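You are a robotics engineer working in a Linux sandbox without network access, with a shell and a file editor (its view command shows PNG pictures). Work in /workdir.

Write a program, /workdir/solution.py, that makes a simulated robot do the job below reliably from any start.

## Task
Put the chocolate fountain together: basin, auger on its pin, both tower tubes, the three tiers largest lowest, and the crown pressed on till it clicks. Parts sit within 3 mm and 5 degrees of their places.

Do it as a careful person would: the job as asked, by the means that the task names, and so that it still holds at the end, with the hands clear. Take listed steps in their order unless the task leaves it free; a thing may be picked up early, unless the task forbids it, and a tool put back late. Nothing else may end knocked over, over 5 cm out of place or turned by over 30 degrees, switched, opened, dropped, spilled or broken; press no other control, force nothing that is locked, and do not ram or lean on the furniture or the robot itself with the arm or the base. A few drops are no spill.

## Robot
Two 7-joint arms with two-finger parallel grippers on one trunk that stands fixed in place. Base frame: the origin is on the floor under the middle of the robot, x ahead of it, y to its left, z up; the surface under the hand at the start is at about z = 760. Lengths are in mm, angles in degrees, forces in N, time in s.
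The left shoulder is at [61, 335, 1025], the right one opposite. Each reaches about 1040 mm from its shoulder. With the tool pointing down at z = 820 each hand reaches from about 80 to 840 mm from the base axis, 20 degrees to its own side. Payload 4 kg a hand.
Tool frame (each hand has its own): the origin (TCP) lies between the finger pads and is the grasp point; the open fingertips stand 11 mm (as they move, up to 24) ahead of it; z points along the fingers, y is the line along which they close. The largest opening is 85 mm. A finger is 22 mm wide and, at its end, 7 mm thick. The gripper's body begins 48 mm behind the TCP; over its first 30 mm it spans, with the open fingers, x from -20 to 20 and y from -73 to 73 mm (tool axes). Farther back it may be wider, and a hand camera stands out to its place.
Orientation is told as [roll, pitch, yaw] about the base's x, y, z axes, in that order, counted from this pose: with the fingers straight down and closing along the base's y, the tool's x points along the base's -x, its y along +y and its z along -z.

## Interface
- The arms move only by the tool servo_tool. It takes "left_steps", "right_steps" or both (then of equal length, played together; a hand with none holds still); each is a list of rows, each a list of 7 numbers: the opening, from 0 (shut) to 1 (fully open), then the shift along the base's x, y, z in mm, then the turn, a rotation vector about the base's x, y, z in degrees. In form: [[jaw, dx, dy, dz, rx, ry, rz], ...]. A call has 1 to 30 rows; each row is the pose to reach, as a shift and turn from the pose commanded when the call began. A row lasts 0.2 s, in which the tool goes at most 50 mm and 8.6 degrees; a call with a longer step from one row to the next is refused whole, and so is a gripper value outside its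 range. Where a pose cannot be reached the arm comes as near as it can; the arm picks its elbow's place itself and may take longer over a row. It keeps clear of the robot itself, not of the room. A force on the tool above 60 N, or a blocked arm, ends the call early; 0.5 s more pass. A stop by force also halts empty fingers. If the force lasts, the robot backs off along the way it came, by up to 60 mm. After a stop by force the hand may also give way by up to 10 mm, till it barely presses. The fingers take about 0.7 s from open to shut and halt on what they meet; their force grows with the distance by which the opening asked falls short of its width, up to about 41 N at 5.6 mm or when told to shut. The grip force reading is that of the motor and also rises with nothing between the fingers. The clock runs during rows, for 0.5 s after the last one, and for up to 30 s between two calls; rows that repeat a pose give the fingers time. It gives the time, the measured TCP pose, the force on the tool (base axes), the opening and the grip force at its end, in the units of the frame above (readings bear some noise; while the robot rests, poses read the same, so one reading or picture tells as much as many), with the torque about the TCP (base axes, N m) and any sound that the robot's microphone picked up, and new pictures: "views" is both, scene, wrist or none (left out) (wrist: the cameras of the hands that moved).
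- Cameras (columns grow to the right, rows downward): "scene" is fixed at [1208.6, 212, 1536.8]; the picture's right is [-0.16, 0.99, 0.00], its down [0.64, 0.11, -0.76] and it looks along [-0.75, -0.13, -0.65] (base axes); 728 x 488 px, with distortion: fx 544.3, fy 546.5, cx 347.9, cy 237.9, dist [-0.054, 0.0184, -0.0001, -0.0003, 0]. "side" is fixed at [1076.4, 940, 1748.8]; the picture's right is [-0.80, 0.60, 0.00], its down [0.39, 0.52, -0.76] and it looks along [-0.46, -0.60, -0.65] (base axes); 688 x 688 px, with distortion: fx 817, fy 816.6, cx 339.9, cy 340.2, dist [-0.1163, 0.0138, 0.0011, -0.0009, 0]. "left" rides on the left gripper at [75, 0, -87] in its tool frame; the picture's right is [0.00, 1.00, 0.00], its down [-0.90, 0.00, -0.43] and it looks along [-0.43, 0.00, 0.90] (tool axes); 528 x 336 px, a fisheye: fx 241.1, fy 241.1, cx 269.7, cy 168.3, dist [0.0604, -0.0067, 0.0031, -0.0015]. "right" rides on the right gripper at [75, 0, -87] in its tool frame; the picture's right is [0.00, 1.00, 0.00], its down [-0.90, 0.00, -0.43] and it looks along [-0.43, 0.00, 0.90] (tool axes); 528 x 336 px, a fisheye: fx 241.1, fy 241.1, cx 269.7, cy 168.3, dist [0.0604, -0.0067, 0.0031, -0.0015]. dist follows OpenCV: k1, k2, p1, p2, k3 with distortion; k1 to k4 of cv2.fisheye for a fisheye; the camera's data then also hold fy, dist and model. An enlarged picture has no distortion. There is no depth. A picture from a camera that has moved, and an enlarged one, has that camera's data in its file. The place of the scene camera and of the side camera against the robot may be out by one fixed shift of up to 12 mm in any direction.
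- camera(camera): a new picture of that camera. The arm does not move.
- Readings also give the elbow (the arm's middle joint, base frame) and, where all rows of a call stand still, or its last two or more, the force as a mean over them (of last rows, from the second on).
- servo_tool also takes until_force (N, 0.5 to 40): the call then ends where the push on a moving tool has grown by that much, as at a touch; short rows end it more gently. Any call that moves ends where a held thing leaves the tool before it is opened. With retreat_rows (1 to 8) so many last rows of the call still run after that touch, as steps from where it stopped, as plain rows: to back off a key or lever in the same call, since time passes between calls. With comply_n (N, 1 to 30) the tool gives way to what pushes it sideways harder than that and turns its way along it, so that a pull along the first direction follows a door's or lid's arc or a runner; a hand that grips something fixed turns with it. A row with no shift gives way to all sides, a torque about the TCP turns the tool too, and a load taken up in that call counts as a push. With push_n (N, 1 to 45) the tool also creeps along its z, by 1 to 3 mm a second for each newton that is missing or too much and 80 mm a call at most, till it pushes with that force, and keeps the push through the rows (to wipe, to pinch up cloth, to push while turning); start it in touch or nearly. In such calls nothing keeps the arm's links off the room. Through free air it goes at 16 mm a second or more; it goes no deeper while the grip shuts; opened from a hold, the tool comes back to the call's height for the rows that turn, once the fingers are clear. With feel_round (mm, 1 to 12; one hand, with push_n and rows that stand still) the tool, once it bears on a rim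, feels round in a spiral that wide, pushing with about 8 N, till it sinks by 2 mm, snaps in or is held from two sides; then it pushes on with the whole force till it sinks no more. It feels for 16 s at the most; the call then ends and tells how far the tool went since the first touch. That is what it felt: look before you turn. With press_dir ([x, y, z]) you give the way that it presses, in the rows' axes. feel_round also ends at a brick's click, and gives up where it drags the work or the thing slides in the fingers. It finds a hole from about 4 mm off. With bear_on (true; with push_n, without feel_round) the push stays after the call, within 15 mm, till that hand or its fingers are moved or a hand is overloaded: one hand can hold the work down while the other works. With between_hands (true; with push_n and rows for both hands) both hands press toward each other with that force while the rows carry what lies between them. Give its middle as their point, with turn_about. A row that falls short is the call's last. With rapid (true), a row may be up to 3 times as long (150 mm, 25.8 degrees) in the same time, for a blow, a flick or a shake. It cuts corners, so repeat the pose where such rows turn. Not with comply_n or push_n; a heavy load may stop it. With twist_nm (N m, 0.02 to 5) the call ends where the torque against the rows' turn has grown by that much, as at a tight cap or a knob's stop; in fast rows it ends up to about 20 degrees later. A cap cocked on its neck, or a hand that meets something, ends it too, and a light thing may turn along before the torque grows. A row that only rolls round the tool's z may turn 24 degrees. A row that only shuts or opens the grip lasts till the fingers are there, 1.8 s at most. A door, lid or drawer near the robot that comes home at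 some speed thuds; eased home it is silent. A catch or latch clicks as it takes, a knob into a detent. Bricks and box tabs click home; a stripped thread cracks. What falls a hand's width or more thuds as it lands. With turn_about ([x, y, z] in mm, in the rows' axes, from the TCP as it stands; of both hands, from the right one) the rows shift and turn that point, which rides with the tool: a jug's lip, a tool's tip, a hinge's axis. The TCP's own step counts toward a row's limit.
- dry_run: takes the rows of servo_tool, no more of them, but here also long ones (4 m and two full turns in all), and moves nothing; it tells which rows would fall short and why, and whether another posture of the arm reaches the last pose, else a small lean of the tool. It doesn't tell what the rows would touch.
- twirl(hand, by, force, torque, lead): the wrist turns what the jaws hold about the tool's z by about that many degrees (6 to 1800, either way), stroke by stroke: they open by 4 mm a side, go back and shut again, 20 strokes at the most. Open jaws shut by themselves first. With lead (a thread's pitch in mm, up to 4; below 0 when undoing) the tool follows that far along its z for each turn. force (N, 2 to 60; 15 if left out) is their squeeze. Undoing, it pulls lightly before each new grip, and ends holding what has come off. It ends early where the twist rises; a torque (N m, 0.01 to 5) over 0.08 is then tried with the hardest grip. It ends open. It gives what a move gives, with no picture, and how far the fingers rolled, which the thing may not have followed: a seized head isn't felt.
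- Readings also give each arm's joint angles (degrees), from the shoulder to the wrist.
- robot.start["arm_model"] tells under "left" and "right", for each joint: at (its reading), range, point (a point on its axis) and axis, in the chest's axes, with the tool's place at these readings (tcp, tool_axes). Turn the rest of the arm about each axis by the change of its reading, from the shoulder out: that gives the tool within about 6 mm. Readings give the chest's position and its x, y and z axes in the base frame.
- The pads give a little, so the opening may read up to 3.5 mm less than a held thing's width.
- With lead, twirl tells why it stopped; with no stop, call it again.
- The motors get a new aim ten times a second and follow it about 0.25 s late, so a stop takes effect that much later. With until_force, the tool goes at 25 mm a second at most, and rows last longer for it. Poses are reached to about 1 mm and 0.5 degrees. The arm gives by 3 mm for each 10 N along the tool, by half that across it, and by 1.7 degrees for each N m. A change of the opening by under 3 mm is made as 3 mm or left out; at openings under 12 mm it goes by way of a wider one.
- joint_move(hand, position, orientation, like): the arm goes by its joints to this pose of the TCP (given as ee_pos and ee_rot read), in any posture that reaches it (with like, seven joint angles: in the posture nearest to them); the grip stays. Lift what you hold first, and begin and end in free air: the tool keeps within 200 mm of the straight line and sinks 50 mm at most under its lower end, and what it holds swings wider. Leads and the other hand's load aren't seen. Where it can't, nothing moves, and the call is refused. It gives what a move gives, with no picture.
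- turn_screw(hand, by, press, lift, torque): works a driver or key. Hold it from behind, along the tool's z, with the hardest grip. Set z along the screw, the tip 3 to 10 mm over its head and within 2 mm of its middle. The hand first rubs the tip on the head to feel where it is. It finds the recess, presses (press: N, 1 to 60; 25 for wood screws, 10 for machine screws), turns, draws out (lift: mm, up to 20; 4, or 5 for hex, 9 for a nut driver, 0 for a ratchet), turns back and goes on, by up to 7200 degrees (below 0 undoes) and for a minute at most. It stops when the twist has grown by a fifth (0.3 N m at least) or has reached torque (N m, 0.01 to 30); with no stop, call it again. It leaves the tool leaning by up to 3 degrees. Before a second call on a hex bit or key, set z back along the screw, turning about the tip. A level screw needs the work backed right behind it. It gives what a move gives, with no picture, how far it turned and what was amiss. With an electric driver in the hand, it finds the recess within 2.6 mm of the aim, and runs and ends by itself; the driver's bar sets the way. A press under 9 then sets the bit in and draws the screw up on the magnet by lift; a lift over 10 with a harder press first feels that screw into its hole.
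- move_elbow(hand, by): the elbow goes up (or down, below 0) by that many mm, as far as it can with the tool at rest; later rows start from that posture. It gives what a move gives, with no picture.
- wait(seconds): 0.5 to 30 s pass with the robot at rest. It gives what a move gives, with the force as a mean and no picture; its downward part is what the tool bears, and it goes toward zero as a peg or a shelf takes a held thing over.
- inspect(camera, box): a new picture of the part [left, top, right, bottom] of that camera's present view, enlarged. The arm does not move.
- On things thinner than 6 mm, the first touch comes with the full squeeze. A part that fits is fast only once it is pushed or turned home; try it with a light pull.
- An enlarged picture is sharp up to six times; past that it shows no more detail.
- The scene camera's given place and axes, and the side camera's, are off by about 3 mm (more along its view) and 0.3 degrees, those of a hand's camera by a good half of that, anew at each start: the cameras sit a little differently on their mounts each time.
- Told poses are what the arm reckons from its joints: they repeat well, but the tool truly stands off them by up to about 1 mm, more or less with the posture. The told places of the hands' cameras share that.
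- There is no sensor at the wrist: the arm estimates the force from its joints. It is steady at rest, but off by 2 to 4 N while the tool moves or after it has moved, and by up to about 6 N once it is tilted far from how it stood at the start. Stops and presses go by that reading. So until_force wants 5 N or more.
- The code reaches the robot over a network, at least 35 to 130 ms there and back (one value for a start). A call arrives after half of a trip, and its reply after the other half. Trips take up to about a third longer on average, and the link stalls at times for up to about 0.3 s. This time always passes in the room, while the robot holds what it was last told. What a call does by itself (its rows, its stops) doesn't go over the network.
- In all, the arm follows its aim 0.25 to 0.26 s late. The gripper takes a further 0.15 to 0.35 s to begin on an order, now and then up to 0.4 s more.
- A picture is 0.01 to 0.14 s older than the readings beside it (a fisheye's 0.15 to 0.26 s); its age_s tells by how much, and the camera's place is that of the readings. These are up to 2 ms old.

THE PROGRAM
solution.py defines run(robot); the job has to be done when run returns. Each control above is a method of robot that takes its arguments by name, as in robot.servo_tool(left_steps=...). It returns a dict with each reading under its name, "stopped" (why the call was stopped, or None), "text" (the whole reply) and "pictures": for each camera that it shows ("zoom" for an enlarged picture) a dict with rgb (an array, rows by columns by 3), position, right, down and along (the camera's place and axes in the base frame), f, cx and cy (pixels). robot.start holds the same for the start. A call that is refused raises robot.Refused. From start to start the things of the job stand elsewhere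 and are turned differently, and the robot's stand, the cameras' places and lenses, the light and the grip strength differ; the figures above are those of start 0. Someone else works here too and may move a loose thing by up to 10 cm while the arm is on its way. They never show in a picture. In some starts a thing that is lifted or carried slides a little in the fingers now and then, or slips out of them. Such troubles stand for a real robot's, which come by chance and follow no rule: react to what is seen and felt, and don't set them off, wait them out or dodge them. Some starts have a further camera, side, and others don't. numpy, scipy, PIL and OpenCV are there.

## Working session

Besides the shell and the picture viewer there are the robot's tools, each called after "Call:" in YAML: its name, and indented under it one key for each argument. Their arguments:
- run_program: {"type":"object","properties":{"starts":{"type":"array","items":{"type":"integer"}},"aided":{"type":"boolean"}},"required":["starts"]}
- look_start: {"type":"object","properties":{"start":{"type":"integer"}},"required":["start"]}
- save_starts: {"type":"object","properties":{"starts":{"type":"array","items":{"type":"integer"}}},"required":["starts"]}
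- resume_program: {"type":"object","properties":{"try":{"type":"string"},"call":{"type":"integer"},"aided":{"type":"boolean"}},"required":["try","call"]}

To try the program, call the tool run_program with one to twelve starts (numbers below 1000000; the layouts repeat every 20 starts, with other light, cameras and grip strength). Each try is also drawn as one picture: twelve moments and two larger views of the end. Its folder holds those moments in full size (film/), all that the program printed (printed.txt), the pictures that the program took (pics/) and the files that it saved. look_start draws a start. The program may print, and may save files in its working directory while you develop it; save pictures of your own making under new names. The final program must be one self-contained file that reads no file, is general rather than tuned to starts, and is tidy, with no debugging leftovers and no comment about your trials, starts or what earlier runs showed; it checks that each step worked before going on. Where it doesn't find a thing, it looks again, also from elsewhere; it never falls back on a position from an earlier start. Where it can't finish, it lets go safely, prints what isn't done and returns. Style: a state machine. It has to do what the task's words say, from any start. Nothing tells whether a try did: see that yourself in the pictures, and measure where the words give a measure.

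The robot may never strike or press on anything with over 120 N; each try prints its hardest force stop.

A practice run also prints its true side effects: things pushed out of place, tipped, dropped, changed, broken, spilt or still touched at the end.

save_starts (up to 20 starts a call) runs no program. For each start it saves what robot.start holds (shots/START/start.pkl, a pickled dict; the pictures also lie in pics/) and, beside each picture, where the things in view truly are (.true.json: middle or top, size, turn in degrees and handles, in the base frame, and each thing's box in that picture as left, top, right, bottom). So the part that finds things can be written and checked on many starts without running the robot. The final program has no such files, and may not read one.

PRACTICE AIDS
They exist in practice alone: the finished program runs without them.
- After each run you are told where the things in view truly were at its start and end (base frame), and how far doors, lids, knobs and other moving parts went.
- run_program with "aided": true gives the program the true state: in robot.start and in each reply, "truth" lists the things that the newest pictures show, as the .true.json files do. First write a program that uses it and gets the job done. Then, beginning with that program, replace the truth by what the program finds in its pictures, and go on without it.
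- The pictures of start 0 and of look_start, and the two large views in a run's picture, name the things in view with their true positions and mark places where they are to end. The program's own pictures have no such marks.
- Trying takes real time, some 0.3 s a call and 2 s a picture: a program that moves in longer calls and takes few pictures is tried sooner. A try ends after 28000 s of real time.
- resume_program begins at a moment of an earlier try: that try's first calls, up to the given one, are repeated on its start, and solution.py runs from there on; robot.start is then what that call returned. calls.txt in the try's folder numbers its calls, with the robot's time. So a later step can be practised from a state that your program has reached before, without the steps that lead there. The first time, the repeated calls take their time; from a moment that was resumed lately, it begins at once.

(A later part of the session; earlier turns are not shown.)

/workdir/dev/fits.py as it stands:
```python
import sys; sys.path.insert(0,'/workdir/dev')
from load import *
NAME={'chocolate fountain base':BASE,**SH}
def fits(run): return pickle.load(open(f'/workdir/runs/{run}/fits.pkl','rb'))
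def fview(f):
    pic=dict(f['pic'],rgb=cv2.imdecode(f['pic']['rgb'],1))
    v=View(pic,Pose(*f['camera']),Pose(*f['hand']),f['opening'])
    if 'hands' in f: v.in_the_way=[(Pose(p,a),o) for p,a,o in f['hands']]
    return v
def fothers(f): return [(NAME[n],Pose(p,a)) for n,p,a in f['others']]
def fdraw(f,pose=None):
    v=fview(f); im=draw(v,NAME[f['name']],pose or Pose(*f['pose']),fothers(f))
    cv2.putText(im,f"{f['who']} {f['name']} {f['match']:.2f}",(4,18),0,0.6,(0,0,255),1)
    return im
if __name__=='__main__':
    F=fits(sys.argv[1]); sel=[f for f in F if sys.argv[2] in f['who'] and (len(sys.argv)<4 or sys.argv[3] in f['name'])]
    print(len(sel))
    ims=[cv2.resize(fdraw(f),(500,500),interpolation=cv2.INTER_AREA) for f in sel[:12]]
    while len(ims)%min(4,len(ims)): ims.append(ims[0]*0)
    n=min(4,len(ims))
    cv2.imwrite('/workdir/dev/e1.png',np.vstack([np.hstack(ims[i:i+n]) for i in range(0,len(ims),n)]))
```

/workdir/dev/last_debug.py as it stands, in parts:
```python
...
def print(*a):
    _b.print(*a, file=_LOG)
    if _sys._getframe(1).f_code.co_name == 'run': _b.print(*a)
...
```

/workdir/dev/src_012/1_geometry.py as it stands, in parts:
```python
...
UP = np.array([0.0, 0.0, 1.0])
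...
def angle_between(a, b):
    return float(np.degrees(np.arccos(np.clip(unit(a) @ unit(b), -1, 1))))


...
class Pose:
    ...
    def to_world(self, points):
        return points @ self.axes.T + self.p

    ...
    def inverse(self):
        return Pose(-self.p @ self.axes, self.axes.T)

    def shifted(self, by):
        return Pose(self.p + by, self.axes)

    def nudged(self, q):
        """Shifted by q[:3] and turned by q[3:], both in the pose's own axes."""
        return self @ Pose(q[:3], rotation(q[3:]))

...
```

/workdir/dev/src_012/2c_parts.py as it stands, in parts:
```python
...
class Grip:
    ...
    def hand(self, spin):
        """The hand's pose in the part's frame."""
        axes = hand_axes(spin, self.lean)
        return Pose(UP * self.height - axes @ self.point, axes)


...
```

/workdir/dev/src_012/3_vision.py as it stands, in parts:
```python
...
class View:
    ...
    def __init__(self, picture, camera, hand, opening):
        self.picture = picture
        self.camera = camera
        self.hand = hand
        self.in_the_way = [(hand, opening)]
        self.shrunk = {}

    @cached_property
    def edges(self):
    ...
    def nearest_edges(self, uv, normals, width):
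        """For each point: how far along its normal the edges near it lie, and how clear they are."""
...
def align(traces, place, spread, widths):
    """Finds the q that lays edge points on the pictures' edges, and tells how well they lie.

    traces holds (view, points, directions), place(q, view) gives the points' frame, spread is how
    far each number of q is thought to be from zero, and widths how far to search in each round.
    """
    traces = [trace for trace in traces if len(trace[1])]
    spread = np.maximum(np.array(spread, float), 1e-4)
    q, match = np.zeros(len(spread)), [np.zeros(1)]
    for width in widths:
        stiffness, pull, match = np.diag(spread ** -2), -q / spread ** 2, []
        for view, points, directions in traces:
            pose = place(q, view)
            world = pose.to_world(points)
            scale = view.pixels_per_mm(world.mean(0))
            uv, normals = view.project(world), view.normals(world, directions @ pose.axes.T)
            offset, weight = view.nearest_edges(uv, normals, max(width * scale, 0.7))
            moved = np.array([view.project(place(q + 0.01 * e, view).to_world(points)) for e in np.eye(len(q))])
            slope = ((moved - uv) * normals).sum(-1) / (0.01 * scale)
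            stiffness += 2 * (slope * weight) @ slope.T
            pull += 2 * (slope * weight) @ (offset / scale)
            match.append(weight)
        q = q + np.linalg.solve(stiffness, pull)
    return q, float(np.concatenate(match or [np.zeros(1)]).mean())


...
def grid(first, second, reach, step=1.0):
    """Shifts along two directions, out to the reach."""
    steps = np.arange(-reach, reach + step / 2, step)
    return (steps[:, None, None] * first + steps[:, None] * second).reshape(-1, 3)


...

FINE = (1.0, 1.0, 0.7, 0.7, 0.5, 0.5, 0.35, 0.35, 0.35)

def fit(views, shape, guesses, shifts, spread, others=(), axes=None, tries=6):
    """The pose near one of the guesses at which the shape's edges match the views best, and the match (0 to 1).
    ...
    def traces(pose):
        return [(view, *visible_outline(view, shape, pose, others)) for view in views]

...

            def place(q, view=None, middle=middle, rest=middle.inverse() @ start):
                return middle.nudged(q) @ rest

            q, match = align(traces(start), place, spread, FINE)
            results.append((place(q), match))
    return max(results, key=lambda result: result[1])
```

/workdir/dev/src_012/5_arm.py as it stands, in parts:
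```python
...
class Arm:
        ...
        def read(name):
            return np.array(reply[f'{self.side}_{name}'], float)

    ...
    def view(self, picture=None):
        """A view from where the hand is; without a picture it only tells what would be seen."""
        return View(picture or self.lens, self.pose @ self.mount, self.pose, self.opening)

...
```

View /workdir/dev/e1.png

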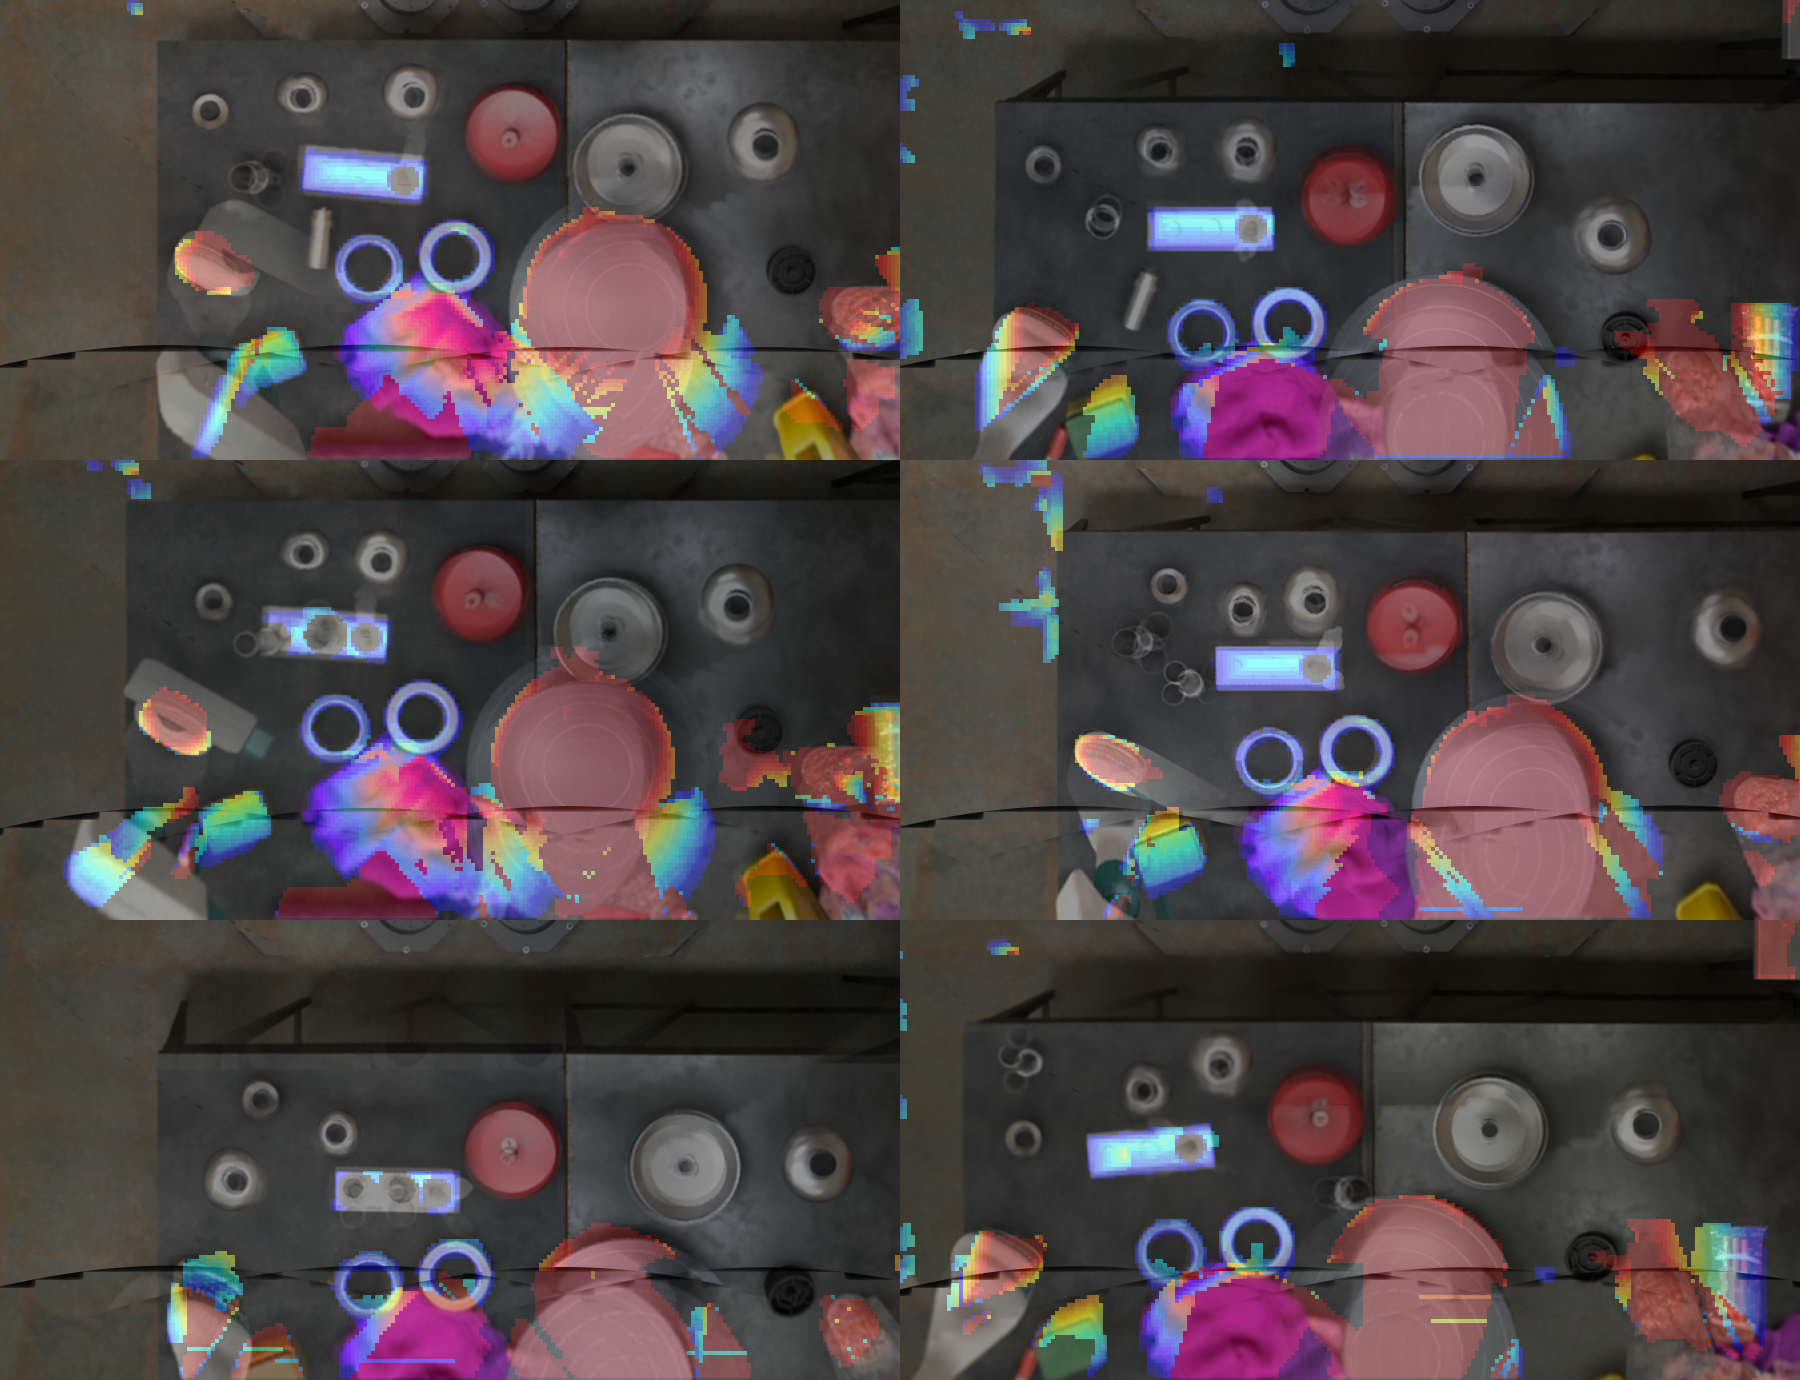

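```bash
cd /workdir && python3 - <<'E'
import re,glob,numpy as np
for f in sorted(glob.glob('runs/012_start*/log.txt')):
    L=open(f).read().split('\n'); out=[]
    for i,l in enumerate(L):
        if 'check_tower' in l:
            rows=[x for x in L[i:i+5] if 'check_' in x]
            def g(x):
                m=re.search(r'm=([\d.]+).*? tilt=([\d.]+).*?err=\[(.*?)\] ttilt=(\S+)',x)
                return (float(m[1]),float(m[2]),np.round(np.array(m[3].split(),float),1).tolist(),m[4]) if m else None
            if len(rows)<5: continue
            t,a,b=g(rows[0]),g(rows[1]),g(rows[3])
            use=b if b and a and b[0]>a[0]+.04 else a
            if use and (np.linalg.norm(use[2])>1.3 or use[0]<.5 or use is b or abs(use[1]-float(use[3]))>1.3): print(f[14:16],rows[1][14:25],'tower',t and (t[0],t[2]),'firm',a,'slid',b)
E
grep -c "lowered" runs/012_start*/log.txt; grep -h "lowered" runs/012_start*/log.txt | awk '{print $2}' | sort -n | tr '\n' ' '; grep -h "felt\|feel" runs/012_start*/log.txt | cut -c1-220
```

```text
runs/012_start41/log.txt:0
runs/012_start42/log.txt:8
runs/012_start43/log.txt:8
runs/012_start44/log.txt:0
runs/012_start45/log.txt:0
runs/012_start46/log.txt:8
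runs/012_start47/log.txt:8
runs/012_start50/log.txt:8
runs/012_start51/log.txt:1
runs/012_start54/log.txt:2
runs/012_start55/log.txt:8
runs/012_start56/log.txt:0
-1.7 -1.7 -1.6 -1.2 -1.1 -1.0 -0.6 -0.5 -0.4 -0.4 -0.4 -0.3 -0.3 -0.2 -0.2 -0.2 -0.1 -0.1 -0.1 -0.1 -0.0 0.0 0.1 0.2 0.2 0.2 0.3 0.3 0.4 0.4 0.5 0.5 0.7 0.7 0.7 0.8 0.9 1.0 1.0 1.0 1.0 1.1 1.1 1.2 1.3 1.3 1.4 1.4 1.4 1.5 1.8 
```

```bash
cd /workdir && python3 - <<'E'
import re,glob,numpy as np
for f in sorted(glob.glob('runs/012_start*/log.txt')):
    L=open(f).read().split('\n'); out=[]
    for i,l in enumerate(L):
        if 'check_tower' in l:
            rows=[x for x in L[i:i+3] if 'check_' in x]
            def g(x):
                m=re.search(r'm=([\d.]+).*? tilt=([\d.]+).*?err=\[(.*?)\] ttilt=(\S+)',x)
                return (float(m[1]),float(m[2]),np.round(np.array(m[3].split(),float),1).tolist(),m[4]) if m else None
            if len(rows)<3: continue
            t,a=g(rows[0]),g(rows[1])
            if a and (np.linalg.norm(a[2])>1.3 or a[0]<.5 or abs(a[1]-float(a[3]))>1.3): print(f[14:16],rows[1][14:25],'tower',t and (t[0],t[2]),'grip',a)
E
grep -n "check_grip" runs/012_start46/log.txt | sed -n 5,10p
```

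```text
42 wide tower  tower (0.63, [-0.3, -0.8, 0.8]) grip (0.57, 0.3, [1.3, 0.3, 0.2], '0')
42 small fount tower (0.68, [-0.2, 0.3, 0.6]) grip (0.53, 1.5, [0.6, 1.0, 0.4], '0')
42 fountain cr tower (0.68, [-0.2, 0.1, 0.6]) grip (0.47, 0.4, [-1.3, 0.6, 0.2], '1')
43 large fount tower (0.65, [-1.1, 0.9, 1.0]) grip (0.66, 0.2, [-0.3, -0.9, -1.0], '0')
43 fountain cr tower (0.79, [-0.9, -1.9, -0.5]) grip (0.45, 0.5, [-0.4, 0.2, 0.3], '0')
46 narrow towe tower (0.73, [0.4, 0.4, -1.3]) grip (0.33, 0.8, [0.1, -0.2, 1.5], '0')
47 auger m=0.4 tower (0.62, [0.1, -0.5, -2.4]) grip (0.45, 0.4, [0.3, 0.2, -0.2], '0')
47 wide tower  tower (0.65, [0.2, -0.4, -2.4]) grip (0.42, 1.0, [1.4, 0.9, -0.9], '0')
47 narrow towe tower (0.69, [0.4, -1.1, -2.4]) grip (0.36, 0.4, [0.6, 0.2, -0.7], '0')
47 medium foun tower (0.7, [0.3, -0.9, -2.1]) grip (0.48, 0.7, [0.5, -0.0, 0.4], '0')
47 fountain cr tower (0.63, [0.3, 0.2, -1.3]) grip (0.46, 0.4, [0.8, 0.8, 0.3], '0')
50 large fount tower (0.69, [-0.3, 0.2, -0.7]) grip (0.78, 0.3, [-0.4, 0.3, 1.4], '0')
50 small fount tower (0.73, [-0.7, -1.0, 1.4]) grip (0.63, 0.3, [-1.0, 0.7, 0.8], '0')
50 fountain cr tower (0.72, [-0.7, -1.0, 1.4]) grip (0.47, 0.5, [-0.4, 1.1, 1.0], '0')
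55 narrow towe tower (0.74, [0.4, -0.4, -0.1]) grip (0.49, 0.3, [0.2, -0.3, -0.1], '0')
43:   check_grip wide tower  m=0.65 mid=[ 405.48   21.09 1028.85] tilt=0.3 moved=[ 0.1   0.45 -1.08] err=[ 0.48  0.09 -0.15] ttilt=0
44:   check_grip wide tower  m=0.64 mid=[ 405.46   21.12 1028.85] tilt=0.3 moved=[ 6.16  0.35 -2.34] err=[ 0.46  0.12 -0.15] ttilt=0
54:   check_grip narrow towe m=0.33 mid=[ 406.1    20.8  1032.47] tilt=0.8 moved=[ 0.91  0.17 -3.07] err=[ 0.1  -0.2   1.47] ttilt=0
55:   check_grip narrow towe m=0.55 mid=[ 406.14   20.74 1030.06] tilt=0.4 moved=[-4.11  3.19 -6.5 ] err=[ 0.14 -0.26 -0.94] ttilt=0
65:   check_grip large fount m=0.72 mid=[ 405.2    20.46 1009.58] tilt=0.2 moved=[0.07 0.08 0.15] err=[ 0.2   0.46 -0.42] ttilt=0
66:   check_grip large fount m=0.72 mid=[ 405.2    20.46 1009.58] tilt=0.2 moved=[-0.26 -1.03 -0.01] err=[ 0.2   0.46 -0.42] ttilt=0
```

```bash
cd /workdir && python3 - <<'E'
p='src/3_vision.py'; s=open(p).read()
s=s.replace('''        self.in_the_way = [(hand, opening)]
        self.shrunk = {}
''','''        self.in_the_way = [(hand, opening)]
        self.doubt = 0.0        # how far its place may be out against other views
        self.shrunk = {}
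''')
s=s.replace('''            def place(q, view=None, middle=middle, rest=middle.inverse() @ start):
                return middle.nudged(q) @ rest

            q, match = align(traces(start), place, spread, FINE)
            results.append((place(q), match))
''','''            def place(q, view=None, middle=middle, rest=middle.inverse() @ start):
                return (middle.nudged(q[:6]) @ rest).shifted(q[6:] * (view.doubt if view else 0))

            q, match = align(traces(start), place, [*spread, 1, 1, 1], FINE)
            results.append((place(q), match))
''')
open(p,'w').write(s)
E
cd dev && cat > t19.py <<'E'
from fits import *
GR={'fountain basin':0,'auger':1,'wide tower tube':2,'narrow tower tube':3,'large fountain tier':4,'medium fountain tier':5,'small fountain tier':6,'fountain crown':7}
E={}
for run in sys.argv[1:]:
    F=[f for f in fits(run) if f['who']=='check_grip']
    for i in range(0,len(F),4):
        a,b=F[i],F[i+1]; shape=NAME[a['name']]; t=a['truth']; hand=Pose(*a['hand']); pose=Pose(*a['guess'])
        line=f"{run[-2:]} {a['name'][:12]:12}"
        for doubt in (0,1.0,2.0):
            views=[fview(a),fview(b)]; views[1].doubt=doubt
            plane,spread=(hand.axes[:,0],hand.z),[1.5,0.7,1.5,0.3,1.5,2]
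            p,m=fit(views,shape,[pose],grid(*plane,2),spread,axes=hand.axes)
            e=p.to_world(UP*shape.height/2)-t['centre']; tl=angle_between(p.z,UP)-t['tilt']
            E.setdefault(doubt,[]).append([*e,tl,m]); line+=f' | {m:.2f} {np.round(e,1)} {tl:.1f}'
        if min(E[d][-1][4] for d in E)<.5 or max(np.linalg.norm(E[d][-1][:3]) for d in E)>1.6: print(line)
for d,v in E.items(): v=np.array(v); print(d,np.sqrt((v[:,:4]**2).mean(0)),v[:,4].mean())
E
python3 t19.py 012_start{42,43,46,47,50,55}
```

```text
42 narrow tower | 0.50 [ 0.3  0.4 -0.1] 0.4 | 0.61 [-0.2  1.   1. ] 0.5 | 0.61 [-0.2  1.1  1.2] 0.6
42 fountain cro | 0.47 [-1.3  0.6  0.2] -0.6 | 0.57 [-1.4  0.6  0.4] -0.6 | 0.58 [-1.5  0.6  0.4] -0.6
43 auger        | 0.62 [-0.  -0.3 -0.3] 0.5 | 0.64 [-0.4 -0.6 -1. ] 0.5 | 0.65 [-0.5 -0.7 -1.5] 0.5
43 wide tower t | 0.59 [ 0.1 -0.4  0.1] 0.1 | 0.65 [ 0.3 -0.6  1.3] 0.1 | 0.65 [ 0.3 -0.6  1.5] 0.1
43 narrow tower | 0.55 [ 0.2  0.5 -0.2] 0.2 | 0.61 [-0.3  0.7  1.1] 0.3 | 0.62 [-0.4  0.8  1.4] 0.4
43 small founta | 0.61 [-0.2  0.4  0.1] 0.3 | 0.71 [-0.8  0.5  1. ] 0.3 | 0.71 [-1.   0.6  1.2] 0.3
43 fountain cro | 0.44 [-0.5  0.2  0.4] 0.5 | 0.51 [-1.1  0.6  1.1] 0.7 | 0.52 [-1.3  0.7  1.4] 0.9
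46 narrow tower | 0.33 [ 0.1 -0.3  1.2] 1.0 | 0.36 [-1.2  0.6  2.5] 0.6 | 0.38 [-1.2  0.5  2.2] 0.5
47 auger        | 0.44 [0.2 0.2 0. ] 0.4 | 0.67 [-0.3 -0.1  0.2] 0.8 | 0.68 [-0.2  0.   0.8] 0.9
47 wide tower t | 0.42 [ 1.4  0.9 -0.9] 1.0 | 0.68 [0.4 0.8 0.4] 0.2 | 0.68 [0.3 0.8 0.5] 0.3
47 narrow tower | 0.37 [ 0.6  0.2 -0.6] 0.4 | 0.38 [ 0.6  0.3 -0.2] 0.3 | 0.38 [0.5 0.5 0.2] 0.1
47 medium fount | 0.48 [ 0.5 -0.1  0.4] 0.8 | 0.74 [0.5 0.2 0.3] 0.5 | 0.75 [0.5 0.1 0.5] 0.5
47 fountain cro | 0.45 [0.8 0.8 0.3] 0.4 | 0.58 [0.8 1.5 1.2] 0.8 | 0.58 [0.8 1.5 1.3] 0.8
50 auger        | 0.63 [-0.9 -0.5  0.4] 0.4 | 0.66 [-1.  -0.8 -1. ] 0.2 | 0.67 [-0.8 -0.6 -0.3] 0.2
50 fountain cro | 0.48 [-0.3  1.   0.8] 0.5 | 0.55 [-0.4  1.2  1.1] 1.0 | 0.55 [-0.3  1.2  1.1] 0.9
55 narrow tower | 0.50 [ 0.2 -0.3 -0.1] 0.3 | 0.63 [ 0.3 -0.3 -0.2] 0.3 | 0.63 [ 0.3 -0.3 -0.1] 0.3
0 [0.54 0.46 0.54 0.48] 0.588486692767959
1.0 [0.52 0.54 0.75 0.42] 0.6814209953858418
2.0 [0.52 0.55 0.79 0.44] 0.6849811304289913
```

```bash
cd /workdir/dev && cat > t20.py <<'E'
from fits import *
F=[f for f in fits('012_start47') if f['who']=='check_grip' and 'narrow' in f['name']]
print([f['match'] for f in F]); t=F[0]['truth']; print(t)
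cv2.imwrite('e1.png',np.hstack([fdraw(f) for f in F[:2]]+[fview(F[1]).picture['rgb'][:,:,::-1]]))
E
python3 t20.py
```

```text
[0.3642655035847118, 0.3642655035847118, 0.3635159537126109, 0.3635159537126109]
{'name': 'narrow tower tube', 'centre': [456.0, 70.0, 1035.0], 'size': [38.0, 38.0, 88.0], 'yaw': 165.0, 'tilt': 0, 'foot_top_z': [991.0, 1079.0]}
```

View /workdir/dev/e1.png

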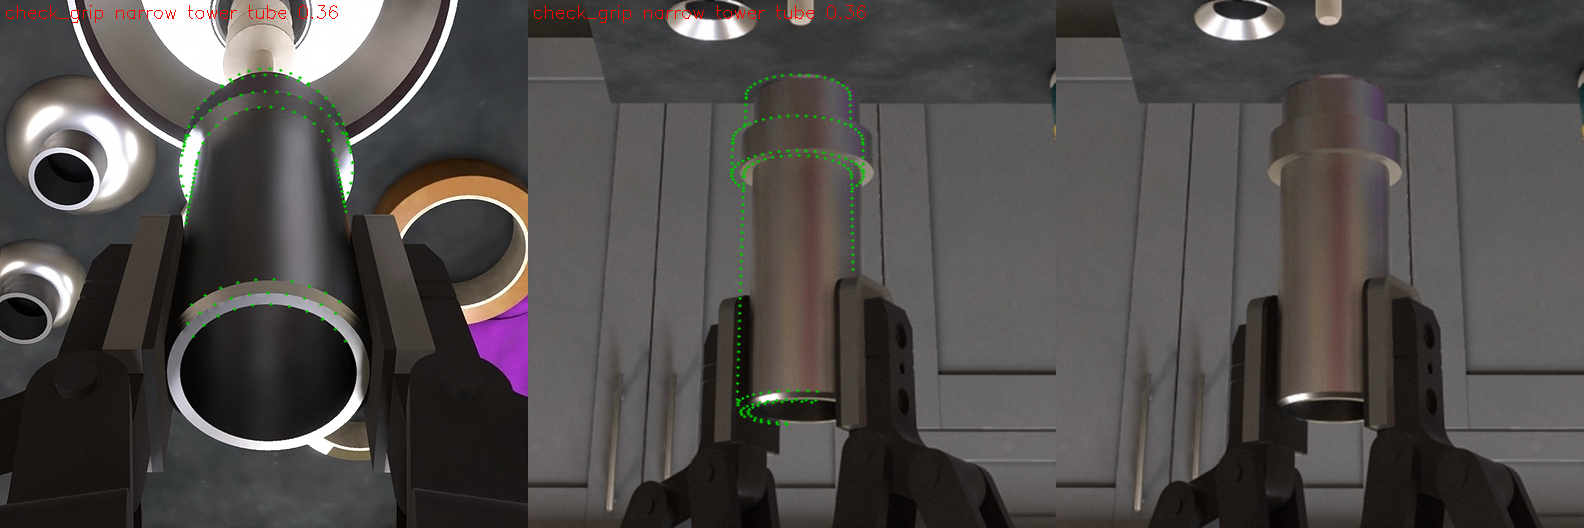

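```bash
cd /workdir && python3 - <<'E'
p='src/3_vision.py'; s=open(p).read()
s=s.replace("offset, weight = view.nearest_edges(uv, normals, max(width * scale, 0.7))","offset, weight = view.nearest_edges(uv, normals, max(min(width, 1 + 2 * view.doubt) * scale, 0.7))")
s=s.replace("FINE = (1.0,","ROUGH = (3.0, 3.0, 3.0, 2.0, 2.0, 1.5)\nFINE = (1.0,")
s=s.replace("q, match = align(traces(start), place, [*spread, 1, 1, 1], FINE)","q, match = align(traces(start), place, [*spread, 1, 1, 1], ROUGH * any(view.doubt for view in views) + FINE)")
open(p,'w').write(s)
E
cd dev; sed -i 's/for doubt in (0,1.0,2.0)/for doubt in (0,0.7,1.0)/' t19.py; python3 t19.py 012_start{42,43,46,47,50,55}
```

```text
42 narrow tower | 0.50 [ 0.3  0.4 -0.1] 0.4 | 0.60 [-0.1  0.9  0.7] 0.5 | 0.61 [-0.2  1.   1. ] 0.5
42 fountain cro | 0.47 [-1.3  0.6  0.2] -0.6 | 0.57 [-1.2  0.6  0.2] -0.6 | 0.57 [-1.3  0.6  0.3] -0.6
43 wide tower t | 0.59 [ 0.1 -0.4  0.1] 0.1 | 0.65 [ 0.3 -0.6  1.3] 0.1 | 0.66 [ 0.3 -0.6  1.5] 0.1
43 narrow tower | 0.55 [ 0.2  0.5 -0.2] 0.2 | 0.61 [-0.3  0.7  1.2] 0.3 | 0.62 [-0.5  0.8  1.6] 0.4
43 fountain cro | 0.44 [-0.5  0.2  0.4] 0.5 | 0.50 [-1.1  0.6  1.1] 0.6 | 0.52 [-1.3  0.7  1.4] 0.9
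46 narrow tower | 0.33 [ 0.1 -0.3  1.2] 1.0 | 0.55 [-0.5  0.1  0.3] 0.3 | 0.55 [-0.4  0.1  0.1] 0.3
47 auger        | 0.44 [0.2 0.2 0. ] 0.4 | 0.66 [-0.4 -0.3 -0.3] 0.8 | 0.67 [-0.3 -0.1  0.2] 0.8
47 wide tower t | 0.42 [ 1.4  0.9 -0.9] 1.0 | 0.68 [0.4 0.8 0.3] 0.2 | 0.68 [0.4 0.8 0.5] 0.2
47 narrow tower | 0.37 [ 0.6  0.2 -0.6] 0.4 | 0.54 [ 0.7  0.2 -0.6] 0.3 | 0.55 [ 0.6  0.4 -0.2] 0.2
47 medium fount | 0.48 [ 0.5 -0.1  0.4] 0.8 | 0.75 [0.5 0.2 0.3] 0.5 | 0.76 [0.5 0.1 0.5] 0.5
47 fountain cro | 0.45 [0.8 0.8 0.3] 0.4 | 0.58 [0.8 1.4 1.2] 0.7 | 0.58 [0.8 1.5 1.2] 0.8
50 auger        | 0.63 [-0.9 -0.5  0.4] 0.4 | 0.66 [-0.9 -0.7 -0.6] 0.2 | 0.66 [-1.  -0.8 -1. ] 0.2
50 fountain cro | 0.48 [-0.3  1.   0.8] 0.5 | 0.54 [-0.4  1.2  1.2] 1.0 | 0.55 [-0.4  1.2  1.1] 1.0
55 narrow tower | 0.50 [ 0.2 -0.3 -0.1] 0.3 | 0.63 [ 0.3 -0.3 -0.2] 0.3 | 0.63 [ 0.3 -0.3 -0.2] 0.3
0 [0.54 0.46 0.54 0.48] 0.588486692767959
0.7 [0.49 0.53 0.62 0.42] 0.6877222615039865
1.0 [0.5  0.55 0.69 0.43] 0.6908727106256398
```

```bash
cd /workdir && tail -8 runs/017_start47/calls.txt; grep -A12 "^press" runs/012_start42/log.txt | cut -c1-170;  cat runs/015_start47/printed.txt | cut -c1-170
```

```text
496 835.4 s inspect
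497 838.4 s servo_tool
498 838.5 s inspect
499 841.5 s servo_tool
500 841.6 s inspect
501 844.6 s servo_tool
502 844.6 s inspect
503 846.0 s servo_tool
press crown t=912.9 #511
   #514 servo_tool [404.8, 70.7, 996.2] F [1.2, -1.0, 1.3] w 44.8 ['stopped in row 5 (right hand): touch']
   #515 servo_tool [404.8, 71.5, 995.3] F [-0.3, -3.3, 15.1] w 42.4 ['heard: snap']
   #516 servo_tool [405.1, 71.0, 1017.3] F [0.3, -0.5, -1.2] w 44.8 ['stopped in row 4 (right hand): the held thing left the tool']
   verify fountain cr m=0.79 mid=[404.29  71.06 963.53] tilt=0.6 moved=[-0.34  0.44  0.53] err=[0.29 0.06 0.53] ttilt=0
finish  t=928.0 #522
The fountain is together.
VERDICT ok
calls 525 time 940.3 cpu 75
touch [455.2, 73.7, 994.0] [0.3, 0.3, -90.0] [-1.5, -0.1, 2.1] 19.6 None stopped in row 6 (right hand): the force on the tool changed
push [455.7, 74.4, 992.9] [0.2, 0.2, -90.0] [-1.2, -0.2, 9.1] 20.0 None 
push [456.1, 74.3, 989.7] [0.3, 0.3, -90.1] [-1.6, -0.7, 14.8] 20.4 None 
push [455.2, 74.4, 988.5] [0.4, 0.6, -90.2] [-2.8, -1.6, 24.2] 17.6 None 
push [455.4, 75.6, 987.7] [0.3, 0.7, -90.1] [-4.0, -2.9, 34.6] 17.9 snap 
```

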